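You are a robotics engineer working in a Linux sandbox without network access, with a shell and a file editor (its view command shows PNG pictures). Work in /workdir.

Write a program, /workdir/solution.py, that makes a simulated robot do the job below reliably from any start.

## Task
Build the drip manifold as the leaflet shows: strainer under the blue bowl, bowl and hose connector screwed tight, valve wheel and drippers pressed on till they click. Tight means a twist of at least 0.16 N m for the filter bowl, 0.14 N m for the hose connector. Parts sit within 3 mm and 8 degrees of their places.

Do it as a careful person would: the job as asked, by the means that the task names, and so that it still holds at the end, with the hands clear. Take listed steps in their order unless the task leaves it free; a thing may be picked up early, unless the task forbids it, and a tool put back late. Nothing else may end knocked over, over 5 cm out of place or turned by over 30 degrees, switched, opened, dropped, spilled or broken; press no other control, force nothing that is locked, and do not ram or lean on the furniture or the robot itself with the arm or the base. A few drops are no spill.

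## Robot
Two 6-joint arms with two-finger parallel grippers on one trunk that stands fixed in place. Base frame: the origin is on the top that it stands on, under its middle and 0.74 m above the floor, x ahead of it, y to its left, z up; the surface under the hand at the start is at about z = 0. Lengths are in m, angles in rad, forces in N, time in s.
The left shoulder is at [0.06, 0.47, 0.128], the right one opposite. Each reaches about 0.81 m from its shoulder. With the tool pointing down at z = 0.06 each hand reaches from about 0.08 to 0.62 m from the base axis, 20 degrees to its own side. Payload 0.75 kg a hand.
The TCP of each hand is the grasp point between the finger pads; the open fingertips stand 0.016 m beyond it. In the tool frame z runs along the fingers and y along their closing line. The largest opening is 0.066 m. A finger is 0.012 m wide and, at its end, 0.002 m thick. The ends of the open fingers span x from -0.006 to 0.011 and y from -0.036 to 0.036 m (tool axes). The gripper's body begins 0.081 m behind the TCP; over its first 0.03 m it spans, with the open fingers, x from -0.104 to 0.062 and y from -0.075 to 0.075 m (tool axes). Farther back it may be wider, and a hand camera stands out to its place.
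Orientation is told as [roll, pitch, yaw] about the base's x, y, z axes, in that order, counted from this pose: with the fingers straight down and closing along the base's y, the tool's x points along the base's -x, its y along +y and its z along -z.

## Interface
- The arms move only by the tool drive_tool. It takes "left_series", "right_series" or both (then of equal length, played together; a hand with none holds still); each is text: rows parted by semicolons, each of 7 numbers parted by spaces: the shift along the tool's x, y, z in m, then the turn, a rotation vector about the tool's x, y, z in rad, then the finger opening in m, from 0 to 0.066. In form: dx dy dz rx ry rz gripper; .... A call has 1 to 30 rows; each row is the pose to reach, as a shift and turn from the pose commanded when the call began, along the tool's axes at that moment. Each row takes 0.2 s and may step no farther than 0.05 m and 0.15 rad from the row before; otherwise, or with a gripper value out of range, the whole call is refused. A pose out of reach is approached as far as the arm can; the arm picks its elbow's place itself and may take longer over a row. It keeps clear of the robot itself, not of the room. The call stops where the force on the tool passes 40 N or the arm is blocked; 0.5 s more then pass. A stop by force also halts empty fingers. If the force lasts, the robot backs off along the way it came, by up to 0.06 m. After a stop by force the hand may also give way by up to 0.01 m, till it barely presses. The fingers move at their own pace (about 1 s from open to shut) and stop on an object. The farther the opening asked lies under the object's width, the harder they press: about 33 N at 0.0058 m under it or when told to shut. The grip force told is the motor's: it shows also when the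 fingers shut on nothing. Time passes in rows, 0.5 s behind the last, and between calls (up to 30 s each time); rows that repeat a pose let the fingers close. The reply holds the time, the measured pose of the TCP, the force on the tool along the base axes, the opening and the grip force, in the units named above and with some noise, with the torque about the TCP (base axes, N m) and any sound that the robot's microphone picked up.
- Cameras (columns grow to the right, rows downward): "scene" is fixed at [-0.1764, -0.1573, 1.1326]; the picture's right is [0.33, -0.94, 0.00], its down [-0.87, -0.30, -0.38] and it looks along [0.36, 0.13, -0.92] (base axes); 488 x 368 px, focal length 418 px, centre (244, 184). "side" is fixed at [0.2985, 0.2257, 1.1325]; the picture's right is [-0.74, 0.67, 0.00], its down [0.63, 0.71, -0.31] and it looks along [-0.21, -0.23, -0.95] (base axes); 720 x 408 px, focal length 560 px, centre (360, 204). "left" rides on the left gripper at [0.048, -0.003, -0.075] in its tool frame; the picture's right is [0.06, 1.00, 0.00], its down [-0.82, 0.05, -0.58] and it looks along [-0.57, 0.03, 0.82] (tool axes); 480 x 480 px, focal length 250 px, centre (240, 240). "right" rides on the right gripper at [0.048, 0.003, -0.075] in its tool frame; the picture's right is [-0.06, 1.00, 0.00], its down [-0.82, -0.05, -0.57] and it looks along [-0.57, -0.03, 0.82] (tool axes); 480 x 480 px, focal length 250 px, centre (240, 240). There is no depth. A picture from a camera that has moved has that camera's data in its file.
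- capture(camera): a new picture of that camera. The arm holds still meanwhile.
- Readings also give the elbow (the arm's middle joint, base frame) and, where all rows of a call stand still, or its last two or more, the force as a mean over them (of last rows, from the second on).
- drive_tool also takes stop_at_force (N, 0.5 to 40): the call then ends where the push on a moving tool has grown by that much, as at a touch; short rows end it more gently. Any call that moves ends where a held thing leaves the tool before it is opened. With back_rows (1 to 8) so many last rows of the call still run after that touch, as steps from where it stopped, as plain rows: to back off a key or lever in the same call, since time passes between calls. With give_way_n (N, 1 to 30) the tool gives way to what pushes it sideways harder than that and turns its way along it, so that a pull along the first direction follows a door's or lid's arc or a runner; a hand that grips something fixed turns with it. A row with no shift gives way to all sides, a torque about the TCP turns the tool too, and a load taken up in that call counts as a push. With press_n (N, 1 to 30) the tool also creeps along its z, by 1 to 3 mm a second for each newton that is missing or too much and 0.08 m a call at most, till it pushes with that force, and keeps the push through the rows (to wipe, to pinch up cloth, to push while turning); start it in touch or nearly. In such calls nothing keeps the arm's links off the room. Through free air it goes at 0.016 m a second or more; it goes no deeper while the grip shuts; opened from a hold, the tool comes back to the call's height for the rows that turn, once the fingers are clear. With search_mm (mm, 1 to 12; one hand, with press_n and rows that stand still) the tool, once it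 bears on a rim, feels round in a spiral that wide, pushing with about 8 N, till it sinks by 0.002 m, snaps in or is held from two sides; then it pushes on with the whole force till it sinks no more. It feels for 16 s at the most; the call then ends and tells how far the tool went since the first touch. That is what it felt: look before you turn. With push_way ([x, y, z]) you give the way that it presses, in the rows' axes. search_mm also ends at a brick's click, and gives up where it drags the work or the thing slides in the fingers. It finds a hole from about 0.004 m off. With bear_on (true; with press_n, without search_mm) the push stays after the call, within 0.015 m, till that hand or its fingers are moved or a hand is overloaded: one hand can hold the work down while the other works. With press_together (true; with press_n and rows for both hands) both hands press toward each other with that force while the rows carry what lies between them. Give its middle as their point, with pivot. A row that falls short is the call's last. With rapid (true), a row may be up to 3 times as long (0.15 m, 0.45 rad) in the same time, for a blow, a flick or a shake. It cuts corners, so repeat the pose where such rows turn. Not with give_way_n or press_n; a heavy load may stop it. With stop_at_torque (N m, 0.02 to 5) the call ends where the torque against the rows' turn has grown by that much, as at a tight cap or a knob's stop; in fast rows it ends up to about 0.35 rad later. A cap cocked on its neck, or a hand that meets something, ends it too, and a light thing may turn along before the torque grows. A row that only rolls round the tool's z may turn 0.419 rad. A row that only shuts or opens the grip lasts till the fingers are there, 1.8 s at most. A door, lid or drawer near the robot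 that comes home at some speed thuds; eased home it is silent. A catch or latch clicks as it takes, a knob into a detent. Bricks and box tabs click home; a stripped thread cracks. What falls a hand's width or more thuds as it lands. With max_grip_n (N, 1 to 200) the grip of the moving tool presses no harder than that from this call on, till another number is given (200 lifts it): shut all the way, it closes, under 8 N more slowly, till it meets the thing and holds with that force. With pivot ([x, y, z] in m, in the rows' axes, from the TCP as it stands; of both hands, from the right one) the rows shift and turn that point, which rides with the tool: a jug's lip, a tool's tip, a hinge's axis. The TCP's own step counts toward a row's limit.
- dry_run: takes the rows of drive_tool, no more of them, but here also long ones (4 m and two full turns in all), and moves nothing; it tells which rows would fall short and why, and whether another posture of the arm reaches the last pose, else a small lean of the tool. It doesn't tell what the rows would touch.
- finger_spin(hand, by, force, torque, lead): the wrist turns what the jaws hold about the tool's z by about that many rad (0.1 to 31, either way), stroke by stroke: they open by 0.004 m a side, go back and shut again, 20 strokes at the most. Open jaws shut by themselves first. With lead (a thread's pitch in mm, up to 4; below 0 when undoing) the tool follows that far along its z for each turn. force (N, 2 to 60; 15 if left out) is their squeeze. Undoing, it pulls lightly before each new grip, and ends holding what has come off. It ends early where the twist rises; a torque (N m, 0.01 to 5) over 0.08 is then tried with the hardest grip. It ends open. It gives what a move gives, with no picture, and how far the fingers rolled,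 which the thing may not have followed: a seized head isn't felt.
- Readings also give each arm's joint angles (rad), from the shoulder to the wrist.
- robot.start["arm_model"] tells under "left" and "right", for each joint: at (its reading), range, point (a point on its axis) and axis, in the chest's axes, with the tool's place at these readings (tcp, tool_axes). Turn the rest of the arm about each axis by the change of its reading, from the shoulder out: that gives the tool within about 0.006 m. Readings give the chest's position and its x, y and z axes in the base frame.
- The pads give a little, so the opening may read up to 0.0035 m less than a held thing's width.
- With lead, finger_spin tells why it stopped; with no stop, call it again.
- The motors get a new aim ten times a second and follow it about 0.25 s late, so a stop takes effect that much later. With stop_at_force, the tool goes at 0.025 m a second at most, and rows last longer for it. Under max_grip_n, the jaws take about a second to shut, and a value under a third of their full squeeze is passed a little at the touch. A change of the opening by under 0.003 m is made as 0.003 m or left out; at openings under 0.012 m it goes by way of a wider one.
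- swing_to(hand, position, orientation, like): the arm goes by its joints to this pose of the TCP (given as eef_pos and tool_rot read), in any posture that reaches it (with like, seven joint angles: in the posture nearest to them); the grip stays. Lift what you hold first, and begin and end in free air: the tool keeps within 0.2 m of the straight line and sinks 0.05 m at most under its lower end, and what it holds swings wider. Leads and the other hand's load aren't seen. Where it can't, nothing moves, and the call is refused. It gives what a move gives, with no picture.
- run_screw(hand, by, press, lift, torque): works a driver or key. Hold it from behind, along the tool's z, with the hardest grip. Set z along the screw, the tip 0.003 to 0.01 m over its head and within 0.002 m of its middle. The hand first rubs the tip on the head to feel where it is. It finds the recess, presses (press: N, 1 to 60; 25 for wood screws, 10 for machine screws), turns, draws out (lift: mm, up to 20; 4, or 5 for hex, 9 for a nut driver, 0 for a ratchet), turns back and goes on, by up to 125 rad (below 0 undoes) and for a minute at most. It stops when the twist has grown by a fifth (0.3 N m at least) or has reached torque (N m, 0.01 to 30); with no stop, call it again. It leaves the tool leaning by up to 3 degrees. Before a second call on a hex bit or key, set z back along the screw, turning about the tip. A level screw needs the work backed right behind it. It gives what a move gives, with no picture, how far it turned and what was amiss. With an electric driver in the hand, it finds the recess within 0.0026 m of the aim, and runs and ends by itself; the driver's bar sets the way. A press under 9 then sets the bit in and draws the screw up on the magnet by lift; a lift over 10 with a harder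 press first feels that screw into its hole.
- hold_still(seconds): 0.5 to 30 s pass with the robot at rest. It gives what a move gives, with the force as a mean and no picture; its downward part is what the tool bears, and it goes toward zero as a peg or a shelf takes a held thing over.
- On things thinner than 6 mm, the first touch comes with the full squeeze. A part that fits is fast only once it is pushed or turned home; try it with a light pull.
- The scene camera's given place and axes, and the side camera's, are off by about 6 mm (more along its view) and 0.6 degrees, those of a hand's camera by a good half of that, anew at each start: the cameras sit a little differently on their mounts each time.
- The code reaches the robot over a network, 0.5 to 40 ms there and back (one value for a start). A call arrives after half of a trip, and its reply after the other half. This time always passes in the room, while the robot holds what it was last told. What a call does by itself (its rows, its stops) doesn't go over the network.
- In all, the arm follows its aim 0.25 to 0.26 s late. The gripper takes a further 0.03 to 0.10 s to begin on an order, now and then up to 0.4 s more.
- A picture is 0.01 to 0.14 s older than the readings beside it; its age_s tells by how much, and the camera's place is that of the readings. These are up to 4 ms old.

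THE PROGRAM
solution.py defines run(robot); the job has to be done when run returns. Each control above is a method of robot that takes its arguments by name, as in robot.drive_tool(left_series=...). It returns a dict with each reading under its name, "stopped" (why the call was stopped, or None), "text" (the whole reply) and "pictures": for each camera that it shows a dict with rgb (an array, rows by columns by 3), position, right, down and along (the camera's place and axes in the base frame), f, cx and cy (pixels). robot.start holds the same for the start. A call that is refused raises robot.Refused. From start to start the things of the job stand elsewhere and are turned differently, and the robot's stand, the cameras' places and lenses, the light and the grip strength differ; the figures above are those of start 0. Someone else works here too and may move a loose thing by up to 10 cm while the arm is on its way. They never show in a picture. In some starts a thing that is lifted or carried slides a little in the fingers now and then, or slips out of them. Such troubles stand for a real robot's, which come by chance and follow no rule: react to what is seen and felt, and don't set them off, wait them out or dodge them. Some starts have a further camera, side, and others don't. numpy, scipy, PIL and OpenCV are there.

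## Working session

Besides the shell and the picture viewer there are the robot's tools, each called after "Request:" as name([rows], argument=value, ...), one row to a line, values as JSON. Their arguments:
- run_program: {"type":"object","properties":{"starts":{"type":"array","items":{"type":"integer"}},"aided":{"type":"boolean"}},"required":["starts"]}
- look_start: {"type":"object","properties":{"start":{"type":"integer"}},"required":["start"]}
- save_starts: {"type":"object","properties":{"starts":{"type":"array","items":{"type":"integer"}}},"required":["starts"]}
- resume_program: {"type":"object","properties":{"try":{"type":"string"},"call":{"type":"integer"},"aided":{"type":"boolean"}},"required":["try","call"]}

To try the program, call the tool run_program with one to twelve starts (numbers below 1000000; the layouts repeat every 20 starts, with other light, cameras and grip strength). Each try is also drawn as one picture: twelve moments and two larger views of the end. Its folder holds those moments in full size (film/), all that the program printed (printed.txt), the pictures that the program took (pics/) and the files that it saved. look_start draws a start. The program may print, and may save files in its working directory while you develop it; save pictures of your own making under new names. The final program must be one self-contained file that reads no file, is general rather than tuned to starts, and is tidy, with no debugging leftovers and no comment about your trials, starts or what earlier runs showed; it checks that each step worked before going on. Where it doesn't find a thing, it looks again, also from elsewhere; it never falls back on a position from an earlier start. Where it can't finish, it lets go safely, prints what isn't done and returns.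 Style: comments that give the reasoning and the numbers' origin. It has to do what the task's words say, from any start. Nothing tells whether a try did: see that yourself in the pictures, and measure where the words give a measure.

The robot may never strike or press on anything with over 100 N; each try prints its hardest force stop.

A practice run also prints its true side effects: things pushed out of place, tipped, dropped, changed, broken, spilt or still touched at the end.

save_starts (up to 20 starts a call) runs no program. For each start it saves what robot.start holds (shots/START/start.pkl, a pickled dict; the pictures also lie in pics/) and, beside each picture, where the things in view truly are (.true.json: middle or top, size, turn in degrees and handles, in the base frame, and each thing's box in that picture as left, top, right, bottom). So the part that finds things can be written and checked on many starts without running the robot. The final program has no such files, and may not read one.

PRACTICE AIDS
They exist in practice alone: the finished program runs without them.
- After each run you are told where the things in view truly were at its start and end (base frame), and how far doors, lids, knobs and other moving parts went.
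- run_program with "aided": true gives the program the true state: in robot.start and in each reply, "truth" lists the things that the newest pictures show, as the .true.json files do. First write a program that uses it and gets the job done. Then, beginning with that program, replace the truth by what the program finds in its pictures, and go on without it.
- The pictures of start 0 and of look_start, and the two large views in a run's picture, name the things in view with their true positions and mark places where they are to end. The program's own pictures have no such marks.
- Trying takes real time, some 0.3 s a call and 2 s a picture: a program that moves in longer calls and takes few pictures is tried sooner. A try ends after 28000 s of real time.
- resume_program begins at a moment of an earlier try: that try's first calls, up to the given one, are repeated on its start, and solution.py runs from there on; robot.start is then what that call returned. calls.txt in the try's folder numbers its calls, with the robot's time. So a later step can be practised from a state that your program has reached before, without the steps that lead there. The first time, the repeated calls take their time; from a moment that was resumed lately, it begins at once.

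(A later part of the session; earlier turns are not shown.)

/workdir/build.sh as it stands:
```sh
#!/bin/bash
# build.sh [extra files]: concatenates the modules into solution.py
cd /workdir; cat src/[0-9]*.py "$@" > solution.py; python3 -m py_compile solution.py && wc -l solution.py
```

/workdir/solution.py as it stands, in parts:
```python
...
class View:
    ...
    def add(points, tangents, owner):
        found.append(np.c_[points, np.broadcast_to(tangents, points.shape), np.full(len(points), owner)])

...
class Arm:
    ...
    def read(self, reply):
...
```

```bash
cd /workdir && cat src/00_head.py && sed -n '1,7p;41,320p' src/20_vision.py
```

```text
"""Builds the drip manifold of the leaflet with two soft arms and their cameras."""
import contextlib
import copy

import cv2
import numpy as np
from scipy.spatial.transform import Rotation

# ----------------------------------------------------------------------------------------------
# Geometry. A pose is a 4 x 4 matrix; a twist is a shift and then a turn, along the base axes.
# ----------------------------------------------------------------------------------------------

MM = 0.001
UP = np.array([0.0, 0.0, 1.0])
FINGERS_DOWN = np.diag([-1.0, 1.0, -1.0])  # the tool's axes at roll = pitch = yaw = 0


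def unit(v):
    return v / (np.linalg.norm(v, axis=-1, keepdims=True) + 1e-12)


def wrapped(angle):
    return (angle + np.pi) % (2 * np.pi) - np.pi


def heading(v):
    return np.arctan2(v[1], v[0])


def turn(w):
    return cv2.Rodrigues(np.asarray(w, float))[0]


def rotvec(R):
    sine = (R - R.T)[(2, 0, 1), (1, 2, 0)] / 2
    angle = np.arctan2(np.linalg.norm(sine), (np.trace(R) - 1) / 2)
    return angle * unit(sine) if angle < 3 else Rotation.from_matrix(R).as_rotvec()


def frame(position=(0, 0, 0), axes=np.eye(3)):
    T = np.eye(4)
    T[:3, :3], T[:3, 3] = axes, position
    return T


def inverse(T):
    return frame(-T[:3, 3] @ T[:3, :3], T[:3, :3].T)


def placed(T, points):
    return np.asarray(points) @ T[:3, :3].T + T[:3, 3]


def twisted(T, twist):
    return frame(T[:3, 3] + twist[:3], turn(twist[3:]) @ T[:3, :3])


def twist_to(A, B):
    return np.r_[B[:3, 3] - A[:3, 3], rotvec(B[:3, :3] @ A[:3, :3].T)]


def shifted(T, shift):
    return frame(T[:3, 3] + shift, T[:3, :3])


def spun(T, centre, angle):
    """Turned clockwise, as seen from above, about the upright through a point."""
    R = turn(-angle * UP)
    return frame(centre + R @ (T[:3, 3] - centre), R @ T[:3, :3])


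def tool_axes(yaw, lean=0.0):
    """Fingers down, the hand's camera looking toward yaw; lean swings the tips toward the camera."""
    return turn(yaw * UP) @ FINGERS_DOWN @ turn([0, lean, 0])


# ----------------------------------------------------------------------------------------------
# Vision: predict the outlines of known shapes in a picture, and move the shapes (or the camera)
# till the outlines lie on the picture's edges.
# ----------------------------------------------------------------------------------------------

        inside = (self.local(points)[..., 2] > 0.02) & ((uv > border) & (uv < size - 1 - border)).all(-1)
        index = np.clip(uv.round().astype(int), 0, size - 1)
        return inside & (self.hidden[index[..., 1], index[..., 0]] == 0)

    def flow(self, points, pivot):
        """Pixels that the points move for each unit of a twist about the pivot: n x 2 x 6."""
        p = self.local(points)
        R = self.pose[:3, :3]
        shift = self.focal / p[:, 2, None, None] * (R.T[:2] - (p[:, :2] / p[:, 2:])[..., None] * R[:, 2])
        return np.concatenate([shift, np.cross((points - pivot)[:, None], shift)], 2)

    def slopes(self, blur):
        """Gradients of the log colours, scaled so that a step edge gives its own height."""
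        if blur not in self.slope_cache:
            log = cv2.GaussianBlur(np.log(self.smooth + DARK), (0, 0), blur)
            both = np.concatenate([np.gradient(log, axis=1), np.gradient(log, axis=0)], 2)
            self.slope_cache[blur] = both * (2.5 * blur + 1) * (self.hidden[..., None] == 0)
        return self.slope_cache[blur]

    def hide_fingers(self, tool, opening):
        """Masks each finger, and its knuckle, which stands out over the front edge."""
        front, tip, heel = FINGER[0], FINGER[2], FINGER[5]
        knuckle = MM * np.array([(21.8, 5, -38), (21.8, 31, -38)])
        beyond = [(0, 0.1, -0.06), (-0.04, 0.006, -0.07)]
        for side in (1, -1):
            for outline in ([front, tip + (0, 0.0015, 0), tip, FINGER[3], heel, beyond[1], beyond[0]],
                            [*knuckle, beyond[0], beyond[1]]):
                corners = (np.array(outline) + (0, opening / 2, 0)) * (1, side, 1)
                cv2.fillPoly(self.hidden, [self.pixels(placed(tool, corners)).round().astype(np.int32)], 1)
        self.hidden = cv2.dilate(self.hidden, np.ones((7, 7), np.uint8))


def solids(bodies):
    """The bodies' cones and boxes in the base frame, each with the index of its body."""
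    cones, boxes = [np.zeros((0, 12))], []
    for i, body in enumerate(bodies):
        c, R = body.cones, body.pose[:3, :3]
        cones.append(np.c_[placed(body.pose, c[:, :3]), c[:, 3:6] @ R.T, c[:, 6:], np.full(len(c), i)])
        boxes += [(R, placed(body.pose, middle), half, stuff, i) for middle, half, stuff in body.boxes]
    return np.vstack(cones), boxes


def cast(eye, rays, cones, boxes):
    """Distance, stuff and body of what each ray meets first; the bench is body -1."""
    miss = 99.0
    hits = [np.where(rays[:, 2] < -1e-3, eye[2] / np.maximum(-rays[:, 2], 1e-3), miss - 1)[:, None]]
    with np.errstate(all="ignore"):
        offset, axis = eye - cones[:, :3], cones[:, 3:6]
        z0, r0, z1, r1 = cones[:, 6:10].T
        eye_z, ray_z = (offset * axis).sum(1), rays @ axis.T
        # Squared distance from the axis along the ray: a t^2 + 2 b t + c.
        a, b, c = 1 - ray_z ** 2, rays @ offset.T - eye_z * ray_z, (offset ** 2).sum(1) - eye_z ** 2
        taper = (r1 - r0) / (z1 - z0)
        eye_r = r0 + taper * (eye_z - z0)
        a2, b2 = a - (taper * ray_z) ** 2, b - eye_r * taper * ray_z
        t = (-b2 - np.sqrt(b2 ** 2 - a2 * (c - eye_r ** 2))) / a2
        z = eye_z + t * ray_z
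        nearest = np.where((z >= z0) & (z <= z1) & (t > 0), t, miss)
        for z, r in ((z0, r0), (z1, r1)):
            t = (z - eye_z) / ray_z
            nearest = np.where((t > 0) & (t < nearest) & ((a * t + 2 * b) * t + c <= r * r), t, nearest)
        hits.append(nearest)
        for R, middle, half, _, _ in boxes:
            start, way = (eye - middle) @ R, rays @ R
            t1, t2 = (-half - start) / way, (half - start) / way
            enter, leave = np.minimum(t1, t2).max(1), np.maximum(t1, t2).min(1)
            hits.append(np.where((enter < leave) & (enter > 0), enter, miss)[:, None])
    hits = np.hstack(hits)
    first = hits.argmin(1)
    stuff = np.r_[STUFF["bench"], cones[:, 10], [b[3] for b in boxes]].astype(int)
    owner = np.r_[-1, cones[:, 11], [b[4] for b in boxes]].astype(int)
    return hits[np.arange(len(rays)), first], stuff[first], owner[first]


def creases(eye, cones, boxes, step):
    """Points and tangents on everything that could show as an edge: rims, flanks and box edges."""
    found, last_rim = [], None

    def add(points, tangents, owner):
        found.append(np.c_[points, np.broadcast_to(tangents, points.shape), np.full(len(points), owner)])

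    def spread(n):
        return (np.arange(n)[:, None] + 0.5) / max(n, 1)

    for cone in cones:
        origin, axis, (z0, r0, z1, r1), owner = cone[:3], cone[3:6], cone[6:10], cone[11]
        eye_z = (eye - origin) @ axis
        to_eye = eye - origin - eye_z * axis
        near, side = unit(to_eye), np.cross(axis, unit(to_eye))
        for z, r in ((z0, r0), (z1, r1)):
            if last_rim != (*origin, z, r):
                last_rim = (*origin, z, r)
                angle = 2 * np.pi * spread(max(16, int(2 * np.pi * r / step)))
                cos, sin = np.cos(angle), np.sin(angle)
                add(origin + z * axis + r * (cos * near + sin * side), cos * side - sin * near, owner)
        taper = (r1 - r0) / (z1 - z0)
        cos = np.clip((r0 + taper * (eye_z - z0)) / (np.linalg.norm(to_eye) + 1e-9), -1, 1)
        u = spread(int(np.ceil((z1 - z0) / step / 1.5)))
        for sin in np.sqrt(1 - cos ** 2) * np.array([-1, 1]):
            out = cos * near + sin * side
            add(origin + (z0 + u * (z1 - z0)) * axis + (r0 + u * (r1 - r0)) * out, axis + taper * out, owner)
    for R, middle, half, stuff, owner in boxes:
        for k in range(3):
            u = 2 * spread(int(half[k] / step)) - 1
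            for signs in ((1, 1), (1, -1), (-1, 1), (-1, -1)):
                corners = np.roll(np.c_[u, np.tile(signs, (len(u), 1))], k, axis=1)
                if stuff == STUFF["slab"]:  # its foot is lost in its own shadow
                    corners = corners[corners[:, 2] > -1]
                add(middle + (corners * half) @ R.T, R[:, k], owner)
    found = np.vstack(found)
    return found[:, :3], unit(found[:, 3:6]), found[:, 6].astype(int)


class Edges:
    """Points of an outline, with the change of log colour expected along each one's normal."""

    def __init__(self, view, points, tangents, owner):
        self.points, self.owner = points, owner
        self.pixels = view.pixels(points)
        along = unit(view.pixels(points + 1e-4 * tangents) - self.pixels)
        self.normals = np.c_[-along[:, 1], along[:, 0]]
        self.weights = np.zeros((len(points), 3))

    def keep(self, which):
        for name, values in vars(self).items():
            setattr(self, name, values[which])

    def expect(self, before, after):
        """Weights that turn the expected change into 1. Where the hues differ, brightness counts
        little, because shading and shadows change it."""
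        change = LOG_COLOURS[after] - LOG_COLOURS[before]
        grey = change.mean(1, keepdims=True)
        hue = change - grey
        weights = hue + grey * np.where(np.linalg.norm(hue, axis=1, keepdims=True) > 0.25, 0.1, 1)
        self.weights = weights / (weights * change).sum(1, keepdims=True)


def outline(view, bodies, others=(), step=0.002):
    """The edges of the bodies that the view should show; the others only hide things."""
    eye = view.pose[:3, 3]
    points, tangents, owner = creases(eye, *solids(bodies), step)
    seen = view.shows(points)
    edges = Edges(view, points[seen], tangents[seen], owner[seen])
    # An edge is usable where the stuff changes right at it and then stays so for 2 px either way.
    probes = edges.pixels + np.array([-0.15, 0.15, -2, 2])[:, None, None] * edges.normals
    distance, stuff, _ = cast(eye, view.rays(probes.reshape(-1, 2)), *solids([*bodies, *others]))
    distance, stuff = distance.reshape(4, -1), stuff.reshape(4, -1)
    in_front = np.abs(distance[:2].min(0) - np.linalg.norm(edges.points - eye, axis=1)) < 0.004
    usable = in_front & (stuff[0] != stuff[1]) & (stuff[0] == stuff[2]) & (stuff[1] == stuff[3])
    edges.keep(usable)
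    edges.expect(stuff[0, usable], stuff[1, usable])
    return edges


def finger_outline(view, tool, opening):
    points, tangents = [], []
    for side in (1, -1):
        corners = placed(tool, (FINGER + (0, opening / 2, 0)) * (1, side, 1))
        for i, start, end, n in ((0, 0.45, 0.97, 22), (2, 0.25, 0.85, 8), (3, 0.04, 0.96, 16),
                                 (4, 0.04, 0.85, 16)):
            way = corners[i + 1] - corners[i]
            points.append(corners[i] + np.linspace(start, end, n)[:, None] * way)
            tangents.append(np.tile(side * unit(way), (n, 1)))
    points = np.vstack(points)
    edges = Edges(view, points, np.vstack(tangents), np.zeros(len(points), int))
    edges.expect(np.full(len(points), STUFF["black"]), np.full(len(points), STUFF["steel"]))
    return edges


def measure(view, edges, reach):
    """How far along its normal (px) the best matching edge lies from each point; NaN for none."""
    along = np.arange(-reach - 2, reach + 2.01, 0.5)
    line = edges.pixels[:, None] + along[:, None] * edges.normals[:, None]
    sideways = edges.normals[:, None, ::-1] * (1, -1)
    colours = np.mean([cv2.remap(view.smooth, (line + k * sideways).astype(np.float32), None, cv2.INTER_LINEAR,
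                                 borderMode=cv2.BORDER_REPLICATE) for k in (-1, 0, 1)], 0)
    log = np.log(colours + DARK)
    match, along = ((log[:, 4:] - log[:, :-4]) * edges.weights[:, None]).sum(2), along[2:-2]
    peak = np.pad((match[:, 1:-1] >= match[:, :-2]) & (match[:, 1:-1] > match[:, 2:]), ((0, 0), (1, 1)))
    score = np.where(peak & (match > 0.15), np.minimum(match, 0.8) * np.exp(-0.8 * (along / reach) ** 2), 0)
    best = score.argmax(1)
    # Logarithms pull an edge toward its dark side, so its exact place comes from the plain colours.
    index = np.clip(best[:, None] + np.arange(-2, 7), 0, colours.shape[1] - 1)
    near = np.take_along_axis(colours, index[..., None], 1)
    rise = np.maximum((np.diff(near, axis=1) * (near[:, -1:] - near[:, :1])).sum(2), 0) ** 2 + 1e-9
    offset = along[best] + rise @ (0.5 * np.arange(8) - 1.75) / rise.sum(1)
    return np.where(score.max(1) > 0, offset, np.nan)


def rough_guesses(view, edges, flow, count):
    """Searches the unknowns (each of unit spread) for values that lay the edges onto the picture's:
    a swarm of guesses, of which the best are scattered ever less on an ever sharper picture."""
    rng = np.random.default_rng(0)
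    some = rng.permutation(len(flow))[:160]
    flow = flow[some].reshape(-1, flow.shape[2])
    weights = (edges.normals[some, :, None] * edges.weights[some, None]).reshape(-1, 6).astype(np.float32)
    _, spread, basis = np.linalg.svd(flow / np.sqrt(len(some)), full_matrices=False)
    basis, spread = basis[spread > 0.2], spread[spread > 0.2]
    swarm = 1.2 * rng.standard_normal((2400, len(spread)))
    for blur in (5, 3, 3, 2, 1.2):
        pixels = edges.pixels[some] + (swarm @ basis @ flow.T).reshape(len(swarm), -1, 2)
        u, v = np.clip(pixels.round().astype(int), 0, np.array(view.rgb.shape[1::-1]) - 1).transpose(2, 0, 1)
        match = np.clip(np.einsum("gnc,nc->gn", view.slopes(blur)[v, u], weights), 0, 0.7).mean(1)
        best = swarm[np.argsort(0.002 * (swarm ** 2).sum(1) - match)[:40]]
        scatter = np.minimum(0.5, 0.7 * blur / spread) * rng.random((1000, 1))
        swarm = np.vstack([best, np.tile(best, (25, 1)) + scatter * rng.standard_normal((1000, len(spread)))])
    guesses = []
    for guess in best:
        if len(guesses) < count and all(np.linalg.norm((guess - g) * spread) > 4 for g in guesses):
            guesses.append(guess)
    return [guess @ basis for guess in guesses]


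class Fit:
    """Moves bodies, or the view itself, till the outline lies on the picture's edges.

    movers: bodies in the order of the outline's owners, and then perhaps the view.
    spread: their stacked twists for one standard deviation of each unknown.
    """
    EDGE_NOISE = 2.0  # px; one point is good to 0.3 px, but its neighbours share its error

    def __init__(self, view, movers, spread, predict, tries=2):
        self.view, self.movers, self.spread, self.predict = view, movers, spread, predict
        self.before = [mover.pose for mover in movers]
        nothing = np.zeros(spread.shape[1])
        edges, flow = self.linearised(nothing)
        results = [self.refined(nothing, (5, 3, 2))]
        unsure = len(flow) > 10 and np.sqrt((flow ** 2).sum((1, 2)).mean()) > 3
        if unsure and tries and results[0][2].sum() <= 0.8 * len(results[0][2]):
            results += [self.refined(guess, (6, 4, 3, 2)) for guess in rough_guesses(view, edges, flow, tries)]
        self.values, self.covariance, self.good, self.edges = max(
            results, key=lambda r: r[2].sum() * r[2].sum() / (len(r[2]) + 1) - 0.5 * r[0] @ r[0])
        self.apply(self.values)

    def apply(self, values):
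        for mover, pose, twist in zip(self.movers, self.before, (self.spread @ values).reshape(-1, 6)):
            mover.pose = twisted(pose, twist)

    def undo(self):
        self.apply(0 * self.values)

    def linearised(self, values):
        self.apply(values)
        edges = self.predict()
        flows = []
        for i, mover in enumerate(self.movers):
            share = -1 if mover is self.view else (edges.owner == i)[:, None, None]
            flows.append(share * self.view.flow(edges.points, mover.pose[:3, 3]))
        return edges, np.concatenate(flows, 2) @ self.spread

    def refined(self, values, reaches):
        information = prior = np.eye(len(values))
        for reach in reaches:
            edges, flow = self.linearised(values)
            if not len(flow):
                return values, prior, np.zeros(0, bool), edges
            offset = measure(self.view, edges, reach)
            found = ~np.isnan(offset)
            slope, offset = np.einsum("ni,nik->nk", edges.normals, flow), np.nan_to_num(offset)
            step = 0 * values
            for scale in np.geomspace(0.7 * reach, max(0.5, 0.2 * reach), 6):  # outliers fade out
                weight = found / (self.EDGE_NOISE * (1 + ((offset - slope @ step) / scale) ** 2)) ** 2
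                information = prior + slope.T @ (weight[:, None] * slope)
                step = np.linalg.solve(information, slope.T @ (weight * offset) - values)
            values = values + step
        # A rounded edge seems to lie up to 0.3 mm farther in or out, by what is behind it.
        near = np.abs(offset - slope @ step) < 1 + 0.0003 * self.view.focal / self.view.local(edges.points)[:, 2]
        return values, np.linalg.inv(information), found & near, edges

    def matches(self, owner=None):
        """How many of the expected edge points were found, and what share of them that is."""
        good = self.good if owner is None else self.good[self.edges.owner == owner]
        return int(good.sum()), good.sum() / max(len(good), 1)
```

```bash
cd /workdir && ./build.sh && awk 'length>120{print FILENAME": "FNR": "length}' src/*.py; python3 - <<'E'
import ast,re,collections
s=open('/workdir/solution.py').read(); t=ast.parse(s)
names=set()
for n in ast.walk(t):
    if isinstance(n,(ast.FunctionDef,ast.ClassDef)): names.add(n.name)
    if isinstance(n,ast.Name) and isinstance(n.ctx,ast.Store): names.add(n.id)
    if isinstance(n,ast.Attribute) and isinstance(n.ctx,ast.Store): names.add(n.attr)
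    if isinstance(n,ast.arg): names.add(n.arg)
print([n for n in names if len(re.findall(r'\b'+n+r'\b',s))<2])
E
```

```text
2087 solution.py
['__call__']
```

Request:
run_program(starts=[52000,52021,52042,52063,52085,52106,52128,52150,52172,52194,52215,52239])

```text
start 52000: the program ran to its end; ended at 893 s after 624 calls; force stops 0; side effects: none; picture: runs/022_start52000/film.png
truly, at the start (base frame, m): drip manifold middle [0.16, -0.173, 0.04], turned -98.0 degrees; strainer middle [0.146, 0.213, 0.037], turned 86.0 degrees; filter bowl middle [0.151, 0.287, 0.041], turned 86.0 degrees; hose connector middle [0.14, 0.138, 0.03], turned 86.0 degrees; valve wheel middle [0.056, 0.104, 0.018], turned 86.0 degrees; red dripper middle [0.071, 0.308, 0.022], turned 86.0 degrees; green dripper middle [0.063, 0.209, 0.022], turned 86.0 degrees; green dripper middle [0.06, 0.159, 0.022], turned 86.0 degrees; red dripper middle [0.067, 0.259, 0.022], turned 86.0 degrees; manifold leaflet middle [0.469, -0.148, 0.133], turned -95.0 degrees; scrap tray middle [0.23, -0.717, 0.013], turned -89.0 degrees; fittings board middle [0.103, 0.201, 0.005], turned -94.0 degrees
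truly, at the end (base frame, m): drip manifold middle [0.16, -0.173, 0.04], turned -98.0 degrees; filter bowl middle [0.172, -0.083, 0.1], turned -170.0 degrees; hose connector middle [0.181, -0.019, 0.089], turned 87.0 degrees; valve wheel middle [0.163, -0.151, 0.077], turned 48.0 degrees; red dripper middle [0.155, -0.205, 0.077], turned -132.0 degrees; green dripper middle [0.144, -0.285, 0.077], turned 123.0 degrees; green dripper middle [0.15, -0.245, 0.077], turned 123.0 degrees; red dripper middle [0.139, -0.324, 0.077], turned 123.0 degrees; manifold leaflet middle [0.469, -0.148, 0.133], turned -95.0 degrees; fittings board middle [0.103, 0.201, 0.005], turned -94.0 degrees
truly, parts that move: slit tray blank front left corner tab turns from 90 (shut) to 0 (open) degrees: 0 at the start, 0 to 0 on the way, 0 at the end; slit tray blank front side wall turns from 90 (shut) to 0 (open) degrees: 0 at the start, 0 to 0 on the way, 0 at the end
The manifold is built.

start 52021: the program ran to its end; ended at 976 s after 677 calls; force stops 0; side effects: none; picture: runs/022_start52021/film.png
truly, at the start (base frame, m): drip manifold middle [0.146, -0.149, 0.04], turned -89.0 degrees; strainer middle [0.095, 0.235, 0.037], turned 89.0 degrees; filter bowl middle [0.097, 0.31, 0.041], turned 89.0 degrees; hose connector middle [0.094, 0.16, 0.03], turned 89.0 degrees; valve wheel middle [0.011, 0.121, 0.018], turned 89.0 degrees; red dripper middle [0.015, 0.326, 0.022], turned 89.0 degrees; green dripper middle [0.013, 0.226, 0.022], turned 89.0 degrees; green dripper middle [0.012, 0.176, 0.022], turned 89.0 degrees; red dripper middle [0.014, 0.276, 0.022], turned 89.0 degrees; scrap tray middle [0.296, -0.68, 0.013], turned -85.0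 degrees
truly, at the end (base frame, m): drip manifold middle [0.147, -0.148, 0.04], turned -89.0 degrees; strainer middle [0.145, -0.058, 0.096], turned 75.0 degrees; filter bowl middle [0.145, -0.058, 0.1], turned 99.0 degrees; hose connector middle [0.144, 0.007, 0.089], turned 78.0 degrees; valve wheel middle [0.146, -0.126, 0.077], turned 30.0 degrees; red dripper middle [0.147, -0.181, 0.077], turned 151.0 degrees; green dripper middle [0.149, -0.261, 0.077], turned 77.0 degrees; green dripper middle [0.148, -0.221, 0.077], turned 91.0 degrees; red dripper middle [0.15, -0.301, 0.077], turned 134.0 degrees; fittings board middle [0.052, 0.218, 0.005], turned -92.0 degrees; manifold leaflet middle [0.342, 0.018, 0.133], turned -88.0 degrees; scrap tray middle [0.296, -0.68, 0.013], turned -85.0 degrees
truly, parts that move: slit tray blank front left corner tab turns from 90 (shut) to 0 (open) degrees: 0 at the start, 0 to 0 on the way, 0 at the end; slit tray blank front side wall turns from 90 (shut) to 0 (open) degrees: 0 at the start, 0 to 0 on the way, 0 at the end
The manifold is built.

start 52042: the program ran to its end; ended at 984 s after 639 calls; force stops 0; side effects: none; picture: runs/022_start52042/film.png
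truly, at the start (base frame, m): drip manifold middle [0.149, -0.141, 0.04], turned -94.0 degrees; strainer middle [0.1, 0.241, 0.037], turned 91.0 degrees; filter bowl middle [0.099, 0.316, 0.041], turned 91.0 degrees; hose connector middle [0.101, 0.166, 0.03], turned 91.0 degrees; valve wheel middle [0.019, 0.125, 0.018], turned 91.0 degrees; red dripper middle [0.017, 0.33, 0.022], turned 91.0 degrees; green dripper middle [0.018, 0.23, 0.022], turned 91.0 degrees; green dripper middle [0.019, 0.18, 0.022], turned 91.0 degrees; red dripper middle [0.018, 0.28, 0.022], turned 91.0 degrees; scrap tray middle [0.241, -0.685, 0.013], turned -87.0 degrees; manifold leaflet middle [0.406, -0.08, 0.133], turned -105.0 degrees; fittings board middle [0.058, 0.225, 0.005], turned -89.0 degrees
truly, at the end (base frame, m): drip manifold middle [0.149, -0.141, 0.04], turned -94.0 degrees; strainer middle [0.156, -0.051, 0.096], turned -33.0 degrees; filter bowl middle [0.156, -0.051, 0.1], turned 96.0 degrees; hose connector middle [0.161, 0.014, 0.089], turned 95.0 degrees; valve wheel middle [0.151, -0.119, 0.077], turned 41.0 degrees; red dripper middle [0.146, -0.174, 0.077], turned 162.0 degrees; green dripper middle [0.14, -0.254, 0.077], turned 86.0 degrees; green dripper middle [0.143, -0.214, 0.077], turned 73.0 degrees; red dripper middle [0.137, -0.293, 0.077], turned 87.0 degrees; manifold leaflet middle [0.406, -0.08, 0.133], turned -105.0 degrees; fittings board middle [0.058, 0.225, 0.005], turned -89.0 degrees; scrap tray middle [0.241, -0.685, 0.013], turned -87.0 degrees
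truly, parts that move: slit tray blank front left corner tab turns from 90 (shut) to 0 (open) degrees: 0 at the start, 0 to 0 on the way, 0 at the end; slit tray blank front side wall turns from 90 (shut) to 0 (open) degrees: 0 at the start, 0 to 0 on the way, 0 at the end
The manifold is built.

start 52063: the program ran to its end; ended at 869 s after 618 calls; force stops 0; side effects: none; picture: runs/022_start52063/film.png
truly, at the start (base frame, m): drip manifold middle [0.159, -0.134, 0.04], turned -90.0 degrees; strainer middle [0.142, 0.243, 0.037], turned 97.0 degrees; filter bowl middle [0.133, 0.317, 0.041], turned 97.0 degrees; hose connector middle [0.151, 0.168, 0.03], turned 97.0 degrees; valve wheel middle [0.074, 0.119, 0.018], turned 97.0 degrees; red dripper middle [0.05, 0.323, 0.022], turned 97.0 degrees; green dripper middle [0.062, 0.224, 0.022], turned 97.0 degrees; green dripper middle [0.067, 0.174, 0.022], turned 97.0 degrees; red dripper middle [0.056, 0.273, 0.022], turned 97.0 degrees; scrap tray middle [0.305, -0.678, 0.013], turned -84.0 degrees; manifold leaflet middle [0.457, 0.078, 0.133], turned -63.0 degrees; fittings board middle [0.102, 0.223, 0.005], turned -83.0 degrees
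truly, at the end (base frame, m): drip manifold middle [0.159, -0.133, 0.04], turned -90.0 degrees; strainer middle [0.159, -0.043, 0.096], turned -174.0 degrees; filter bowl middle [0.159, -0.043, 0.1], turned 92.0 degrees; hose connector middle [0.16, 0.022, 0.089], turned 102.0 degrees; valve wheel middle [0.159, -0.111, 0.077], turned 82.0 degrees; red dripper middle [0.159, -0.166, 0.077], turned -80.0 degrees; green dripper middle [0.159, -0.246, 0.077], turned 129.0 degrees; green dripper middle [0.159, -0.206, 0.077], turned 149.0 degrees; red dripper middle [0.158, -0.286, 0.077], turned 69.0 degrees; fittings board middle [0.102, 0.223, 0.005], turned -83.0 degrees; manifold leaflet middle [0.457, 0.078, 0.133], turned -63.0 degrees; scrap tray middle [0.305, -0.678, 0.013], turned -84.0 degrees
truly, parts that move: slit tray blank left end wall turns from 90 (shut) to 0 (open) degrees: 0 at the start, 0 to 0 on the way, 0 at the end; slit tray blank right end wall turns from 90 (shut) to 0 (open) degrees: 0 at the start, 0 to 0 on the way, 0 at the end
The manifold is built.

start 52085: the program ran to its end; ended at 974 s after 724 calls; force stops 0; side effects: none; picture: runs/022_start52085/film.png
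truly, at the start (base frame, m): drip manifold middle [0.152, -0.145, 0.04], turned -92.0 degrees; strainer middle [0.106, 0.239, 0.037], turned 94.0 degrees; filter bowl middle [0.101, 0.313, 0.041], turned 94.0 degrees; hose connector middle [0.112, 0.164, 0.03], turned 94.0 degrees; valve wheel middle [0.033, 0.118, 0.018], turned 94.0 degrees; red dripper middle [0.018, 0.323, 0.022], turned 94.0 degrees; green dripper middle [0.025, 0.223, 0.022], turned 94.0 degrees; green dripper middle [0.029, 0.173, 0.022], turned 94.0 degrees; red dripper middle [0.022, 0.273, 0.022], turned 94.0 degrees; scrap tray middle [0.27, -0.684, 0.013], turned -86.0 degrees; fittings board middle [0.066, 0.221, 0.005], turned -86.0 degrees; manifold leaflet middle [0.376, 0.006, 0.133], turned -71.0 degrees
truly, at the end (base frame, m): drip manifold middle [0.152, -0.146, 0.04], turned -92.0 degrees; strainer middle [0.156, -0.055, 0.096], turned -29.0 degrees; filter bowl middle [0.156, -0.056, 0.1], turned 99.0 degrees; hose connector middle [0.159, 0.009, 0.089], turned 86.0 degrees; valve wheel middle [0.153, -0.124, 0.077], turned 46.0 degrees; red dripper middle [0.151, -0.179, 0.077], turned 167.0 degrees; green dripper middle [0.149, -0.219, 0.077], turned 91.0 degrees; green dripper middle [0.147, -0.259, 0.077], turned 78.0 degrees; red dripper middle [0.146, -0.299, 0.077], turned 77.0 degrees; fittings board middle [0.066, 0.221, 0.005], turned -86.0 degrees; manifold leaflet middle [0.376, 0.006, 0.133], turned -71.0 degrees; scrap tray middle [0.27, -0.684, 0.013], turned -86.0 degrees
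truly, parts that move: slit tray blank front side wall turns from 90 (shut) to 0 (open) degrees: 0 at the start, 0 to 0 on the way, 0 at the end; slit tray blank front right corner tab turns from 90 (shut) to 0 (open) degrees: 0 at the start, 0 to 0 on the way, 0 at the end; slit tray blank right end wall turns from 90 (shut) to 0 (open) degrees: 0 at the start, 0 to 0 on the way, 0 at the end
The manifold is built.

start 52106: the program ran to its end; ended at 875 s after 598 calls; force stops 0; side effects: none; picture: runs/022_start52106/film.png
truly, at the start (base frame, m): drip manifold middle [0.169, -0.125, 0.04], turned -80.0 degrees; strainer middle [0.095, 0.248, 0.037], turned 97.0 degrees; filter bowl middle [0.086, 0.322, 0.041], turned 97.0 degrees; hose connector middle [0.104, 0.174, 0.03], turned 97.0 degrees; valve wheel middle [0.028, 0.124, 0.018], turned 97.0 degrees; red dripper middle [0.003, 0.327, 0.022], turned 97.0 degrees; green dripper middle [0.015, 0.228, 0.022], turned 97.0 degrees; green dripper middle [0.021, 0.178, 0.022], turned 97.0 degrees; red dripper middle [0.009, 0.278, 0.022], turned 97.0 degrees; scrap tray middle [0.306, -0.665, 0.013], turned -83.0 degrees; manifold leaflet middle [0.423, 0.033, 0.133], turned -69.0 degrees; fittings board middle [0.055, 0.228, 0.005], turned -83.0 degrees
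truly, at the end (base frame, m): drip manifold middle [0.169, -0.124, 0.04], turned -80.0 degrees; strainer middle [0.154, -0.035, 0.096], turned -179.0 degrees; filter bowl middle [0.154, -0.035, 0.1], turned 100.0 degrees; hose connector middle [0.143, 0.029, 0.089], turned 89.0 degrees; valve wheel middle [0.166, -0.102, 0.077], turned 46.0 degrees; red dripper middle [0.195, -0.275, 0.077], turned 121.0 degrees; green dripper middle [0.182, -0.196, 0.077], turned 121.0 degrees; green dripper middle [0.189, -0.235, 0.077], turned 133.0 degrees; red dripper middle [0.175, -0.156, 0.077], turned 147.0 degrees; fittings board middle [0.055, 0.228, 0.005], turned -83.0 degrees; manifold leaflet middle [0.423, 0.033, 0.133], turned -69.0 degrees; scrap tray middle [0.306, -0.665, 0.013], turned -83.0 degrees
The manifold is built.

start 52128: the program ran to its end; ended at 975 s after 701 calls; force stops 0; side effects: none; picture: runs/022_start52128/film.png
truly, at the start (base frame, m): drip manifold middle [0.154, -0.159, 0.04], turned -87.0 degrees; strainer middle [0.104, 0.222, 0.037], turned 95.0 degrees; filter bowl middle [0.098, 0.297, 0.041], turned 95.0 degrees; hose connector middle [0.11, 0.148, 0.03], turned 95.0 degrees; valve wheel middle [0.032, 0.101, 0.018], turned 95.0 degrees; red dripper middle [0.015, 0.306, 0.022], turned 95.0 degrees; green dripper middle [0.023, 0.206, 0.022], turned 95.0 degrees; green dripper middle [0.027, 0.156, 0.022], turned 95.0 degrees; red dripper middle [0.019, 0.256, 0.022], turned 95.0 degrees; scrap tray middle [0.265, -0.699, 0.013], turned -85.0 degrees; manifold leaflet middle [0.374, -0.107, 0.133], turned -78.0 degrees
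truly, at the end (base frame, m): drip manifold middle [0.154, -0.158, 0.04], turned -87.0 degrees; strainer middle [0.15, -0.068, 0.096], turned 67.0 degrees; filter bowl middle [0.15, -0.068, 0.1], turned 106.0 degrees; hose connector middle [0.147, -0.003, 0.089], turned 105.0 degrees; valve wheel middle [0.153, -0.136, 0.077], turned 142.0 degrees; red dripper middle [0.156, -0.191, 0.077], turned 156.0 degrees; green dripper middle [0.16, -0.271, 0.077], turned 140.0 degrees; green dripper middle [0.158, -0.231, 0.077], turned 49.0 degrees; red dripper middle [0.162, -0.311, 0.077], turned 81.0 degrees; manifold leaflet middle [0.374, -0.107, 0.133], turned -78.0 degrees; fittings board middle [0.063, 0.204, 0.005], turned -85.0 degrees; scrap tray middle [0.265, -0.699, 0.013], turned -85.0 degrees
The manifold is built.

start 52150: the program ran to its end; ended at 917 s after 647 calls; force stops 0; side effects: none; picture: runs/022_start52150/film.png
truly, at the start (base frame, m): drip manifold middle [0.175, 0.139, 0.04], turned 89.0 degrees; strainer middle [0.101, -0.251, 0.037], turned -92.0 degrees; filter bowl middle [0.099, -0.326, 0.041], turned -92.0 degrees; hose connector middle [0.104, -0.176, 0.03], turned -92.0 degrees; valve wheel middle [0.187, -0.139, 0.018], turned -92.0 degrees; red dripper middle [0.18, -0.344, 0.022], turned -92.0 degrees; green dripper middle [0.184, -0.244, 0.022], turned -92.0 degrees; green dripper middle [0.185, -0.194, 0.022], turned -92.0 degrees; red dripper middle [0.182, -0.294, 0.022], turned -92.0 degrees; fittings board middle [0.144, -0.237, 0.005], turned 88.0 degrees
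truly, at the end (base frame, m): drip manifold middle [0.175, 0.139, 0.04], turned 89.0 degrees; strainer middle [0.173, 0.049, 0.096], turned 26.0 degrees; filter bowl middle [0.172, 0.05, 0.1], turned -54.0 degrees; hose connector middle [0.171, -0.015, 0.089], turned -86.0 degrees; valve wheel middle [0.174, 0.117, 0.077], turned -124.0 degrees; red dripper middle [0.175, 0.172, 0.077], turned -65.0 degrees; green dripper middle [0.177, 0.252, 0.077], turned -97.0 degrees; green dripper middle [0.176, 0.212, 0.077], turned -126.0 degrees; red dripper middle [0.178, 0.292, 0.077], turned -95.0 degrees; fittings board middle [0.144, -0.237, 0.005], turned 88.0 degrees
The manifold is built.

start 52172: the program ran to its end; ended at 926 s after 673 calls; force stops 0; side effects: none; picture: runs/022_start52172/film.png
truly, at the start (base frame, m): drip manifold middle [0.137, 0.165, 0.04], turned 98.0 degrees; strainer middle [0.096, -0.222, 0.037], turned -89.0 degrees; filter bowl middle [0.098, -0.297, 0.041], turned -89.0 degrees; hose connector middle [0.095, -0.147, 0.03], turned -89.0 degrees; valve wheel middle [0.176, -0.105, 0.018], turned -89.0 degrees; red dripper middle [0.18, -0.31, 0.022], turned -89.0 degrees; green dripper middle [0.178, -0.21, 0.022], turned -89.0 degrees; green dripper middle [0.177, -0.16, 0.022], turned -89.0 degrees; red dripper middle [0.179, -0.26, 0.022], turned -89.0 degrees; fittings board middle [0.138, -0.206, 0.005], turned 91.0 degrees
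truly, at the end (base frame, m): drip manifold middle [0.137, 0.164, 0.04], turned 97.0 degrees; strainer middle [0.149, 0.075, 0.096], turned -141.0 degrees; filter bowl middle [0.149, 0.075, 0.1], turned 165.0 degrees; hose connector middle [0.157, 0.011, 0.089], turned -93.0 degrees; valve wheel middle [0.14, 0.143, 0.077], turned -96.0 degrees; red dripper middle [0.133, 0.197, 0.077], turned -112.0 degrees; green dripper middle [0.127, 0.237, 0.077], turned -96.0 degrees; green dripper middle [0.122, 0.276, 0.077], turned -65.0 degrees; red dripper middle [0.117, 0.316, 0.077], turned -95.0 degrees; fittings board middle [0.138, -0.206, 0.005], turned 91.0 degrees
truly, parts that move: slit tray blank front left corner tab turns from 90 (shut) to 0 (open) degrees: 0 at the start, 0 to 0 on the way, 0 at the end; slit tray blank left end wall turns from 90 (shut) to 0 (open) degrees: 0 at the start, 0 to 0 on the way, 0 at the end
The manifold is built.

start 52194: the program ran to its end; ended at 793 s after 586 calls; force stops 0; side effects: none; picture: runs/022_start52194/film.png
truly, at the start (base frame, m): drip manifold middle [0.141, -0.132, 0.04], turned -87.0 degrees; strainer middle [0.221, 0.233, 0.037], turned 82.0 degrees; filter bowl middle [0.231, 0.307, 0.041], turned 82.0 degrees; hose connector middle [0.211, 0.159, 0.03], turned 82.0 degrees; valve wheel middle [0.124, 0.13, 0.018], turned 82.0 degrees; red dripper middle [0.151, 0.333, 0.022], turned 82.0 degrees; green dripper middle [0.138, 0.234, 0.022], turned 82.0 degrees; green dripper middle [0.131, 0.185, 0.022], turned 82.0 degrees; red dripper middle [0.145, 0.284, 0.022], turned 82.0 degrees; manifold leaflet middle [0.453, -0.021, 0.133], turned -111.0 degrees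; fittings board middle [0.177, 0.224, 0.005], turned -98.0 degrees
truly, at the end (base frame, m): drip manifold middle [0.141, -0.132, 0.04], turned -87.0 degrees; strainer middle [0.136, -0.042, 0.096], turned 56.0 degrees; filter bowl middle [0.136, -0.042, 0.1], turned 51.0 degrees; hose connector middle [0.133, 0.023, 0.089], turned 59.0 degrees; valve wheel middle [0.14, -0.11, 0.077], turned 100.0 degrees; red dripper middle [0.142, -0.165, 0.077], turned 24.0 degrees; green dripper middle [0.144, -0.205, 0.077], turned 116.0 degrees; green dripper middle [0.146, -0.245, 0.077], turned 100.0 degrees; red dripper middle [0.148, -0.285, 0.077], turned 103.0 degrees; fittings board middle [0.177, 0.224, 0.005], turned -98.0 degrees; manifold leaflet middle [0.453, -0.021, 0.133], turned -111.0 degrees
truly, parts that move: slit tray blank front left corner tab turns from 90 (shut) to 0 (open) degrees: 0 at the start, 0 to 0 on the way, 0 at the end; slit tray blank left end wall turns from 90 (shut) to 0 (open) degrees: 0 at the start, 0 to 0 on the way, 0 at the end; slit tray blank front side wall turns from 90 (shut) to 0 (open) degrees: 0 at the start, 0 to 0 on the way, 0 at the end; slit tray blank right end wall turns from 90 (shut) to 0 (open) degrees: 0 at the start, 0 to 0 on the way, 0 at the end
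The manifold is built.

start 52215: the program ran to its end; ended at 933 s after 660 calls; force stops 0; side effects: none; picture: runs/022_start52215/film.png
truly, at the start (base frame, m): drip manifold middle [0.16, -0.146, 0.04], turned -82.0 degrees; strainer middle [0.174, 0.24, 0.037], turned 88.0 degrees; filter bowl middle [0.176, 0.315, 0.041], turned 88.0 degrees; hose connector middle [0.172, 0.165, 0.03], turned 88.0 degrees; valve wheel middle [0.089, 0.128, 0.018], turned 88.0 degrees; red dripper middle [0.094, 0.333, 0.022], turned 88.0 degrees; green dripper middle [0.092, 0.233, 0.022], turned 88.0 degrees; green dripper middle [0.09, 0.183, 0.022], turned 88.0 degrees; red dripper middle [0.093, 0.283, 0.022], turned 88.0 degrees; scrap tray middle [0.246, -0.694, 0.013], turned -92.0 degrees; fittings board middle [0.131, 0.227, 0.005], turned -92.0 degrees; manifold leaflet middle [0.373, 0.027, 0.133], turned -94.0 degrees
truly, at the end (base frame, m): drip manifold middle [0.16, -0.147, 0.04], turned -82.0 degrees; strainer middle [0.148, -0.058, 0.096], turned 66.0 degrees; filter bowl middle [0.147, -0.058, 0.1], turned 59.0 degrees; hose connector middle [0.139, 0.007, 0.089], turned 74.0 degrees; valve wheel middle [0.157, -0.125, 0.077], turned 64.0 degrees; red dripper middle [0.164, -0.18, 0.077], turned -129.0 degrees; green dripper middle [0.169, -0.219, 0.077], turned 52.0 degrees; green dripper middle [0.175, -0.259, 0.077], turned 66.0 degrees; red dripper middle [0.18, -0.299, 0.077], turned 51.0 degrees; fittings board middle [0.131, 0.227, 0.005], turned -92.0 degrees; manifold leaflet middle [0.373, 0.027, 0.133], turned -94.0 degrees
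The manifold is built.

start 52239: the program ran to its end; ended at 952 s after 680 calls; force stops 0; side effects: none; picture: runs/022_start52239/film.png
truly, at the start (base frame, m): drip manifold middle [0.175, -0.15, 0.04], turned -92.0 degrees; strainer middle [0.116, 0.241, 0.037], turned 93.0 degrees; filter bowl middle [0.113, 0.316, 0.041], turned 93.0 degrees; hose connector middle [0.12, 0.166, 0.03], turned 93.0 degrees; valve wheel middle [0.041, 0.122, 0.018], turned 93.0 degrees; red dripper middle [0.03, 0.327, 0.022], turned 93.0 degrees; green dripper middle [0.035, 0.227, 0.022], turned 93.0 degrees; green dripper middle [0.038, 0.177, 0.022], turned 93.0 degrees; red dripper middle [0.033, 0.277, 0.022], turned 93.0 degrees; scrap tray middle [0.263, -0.685, 0.013], turned -87.0 degrees; fittings board middle [0.075, 0.224, 0.005], turned -87.0 degrees; manifold leaflet middle [0.454, -0.071, 0.133], turned -77.0 degrees
truly, at the end (base frame, m): drip manifold middle [0.175, -0.151, 0.04], turned -92.0 degrees; strainer middle [0.178, -0.061, 0.096], turned 77.0 degrees; filter bowl middle [0.178, -0.061, 0.1], turned 161.0 degrees; hose connector middle [0.181, 0.004, 0.089], turned 91.0 degrees; valve wheel middle [0.176, -0.129, 0.077], turned 61.0 degrees; red dripper middle [0.173, -0.184, 0.077], turned -133.0 degrees; green dripper middle [0.17, -0.263, 0.077], turned 120.0 degrees; green dripper middle [0.171, -0.223, 0.077], turned 63.0 degrees; red dripper middle [0.168, -0.303, 0.077], turned 166.0 degrees; fittings board middle [0.075, 0.224, 0.005], turned -87.0 degrees; manifold leaflet middle [0.454, -0.071, 0.133], turned -77.0 degrees; scrap tray middle [0.263, -0.685, 0.013], turned -87.0 degrees
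The manifold is built.
```

```bash
cd /workdir && ls && wc -l solution.py src/* && cat build.sh && ls exp && ls runs | tail -15 && ls runs/022_start52000
```

```text
__pycache__
build.sh
crop.py
data
exp
mont.py
pics
runs
shots
solution.py
src
start0
sub.py
tmp
tools_leaf.py
view
  2087 solution.py
    74 src/00_head.py
   139 src/10_shapes.py
   313 src/20_vision.py
   178 src/25_finding.py
   273 src/30_arm.py
   109 src/35_clearance.py
   275 src/40_world.py
   220 src/45_plans.py
   194 src/50_job.py
   312 src/55_fitting.py
  4174 total
#!/bin/bash
# build.sh [extra files]: concatenates the modules into solution.py
cd /workdir; cat src/[0-9]*.py "$@" > solution.py; python3 -m py_compile solution.py && wc -l solution.py
a5.py
a5b.py
a5c.py
armfit.py
armfit2.py
base.py
calman.py
calman2.py
calman3.py
calman4.py
calpart.py
col.py
col2.py
col3.py
dbg.py
ds.py
e1.py
e10.py
e11.py
e12.py
e2.py
e3.py
e4.py
e5.py
e6.py
e7.py
e8.py
e9.py
f1.py
f2.py
f3.py
f4.py
f5.py
fing0.py
fing1.py
g1.py
g2.py
g3.py
g4.py
g5.py
g6.py
g7.py
g8.py
g9.py
gr.py
h1.py
h2.py
h3.py
init0.pkl
j2.py
j3.py
j4.py
j5.py
j6.py
j7.py
j8.py
jl.py
jlog.py
jn.py
jn2.py
jrec.py
kin.py
kp.py
kp2.py
layouts.pkl
lf.py
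lib.py
mkset.py
ov0.py
poses.pkl
r1.py
rect.py
replay.py
slides.py
snaps.py
summ.py
t1.py
t2.py
t3.py
t4.py
t5.py
t6.py
t7.py
t8.py
tight.py
v1.py
vis.py
wall.py
021_start1017
021_start1024
021_start1030
022_start52000
022_start52021
022_start52042
022_start52063
022_start52085
022_start52106
022_start52128
022_start52150
022_start52172
022_start52194
022_start52215
022_start52239
calls.txt
film
film.png
pics
printed.txt
solution.py
```

```bash
cd /workdir && for d in runs/022_start*; do echo "== $d"; cat $d/printed.txt | head -20; done
```

```text
== runs/022_start52000
The manifold is built.
== runs/022_start52021
The manifold is built.
== runs/022_start52042
The manifold is built.
== runs/022_start52063
The manifold is built.
== runs/022_start52085
The manifold is built.
== runs/022_start52106
The manifold is built.
== runs/022_start52128
The manifold is built.
== runs/022_start52150
The manifold is built.
== runs/022_start52172
The manifold is built.
== runs/022_start52194
The manifold is built.
== runs/022_start52215
The manifold is built.
== runs/022_start52239
The manifold is built.
```

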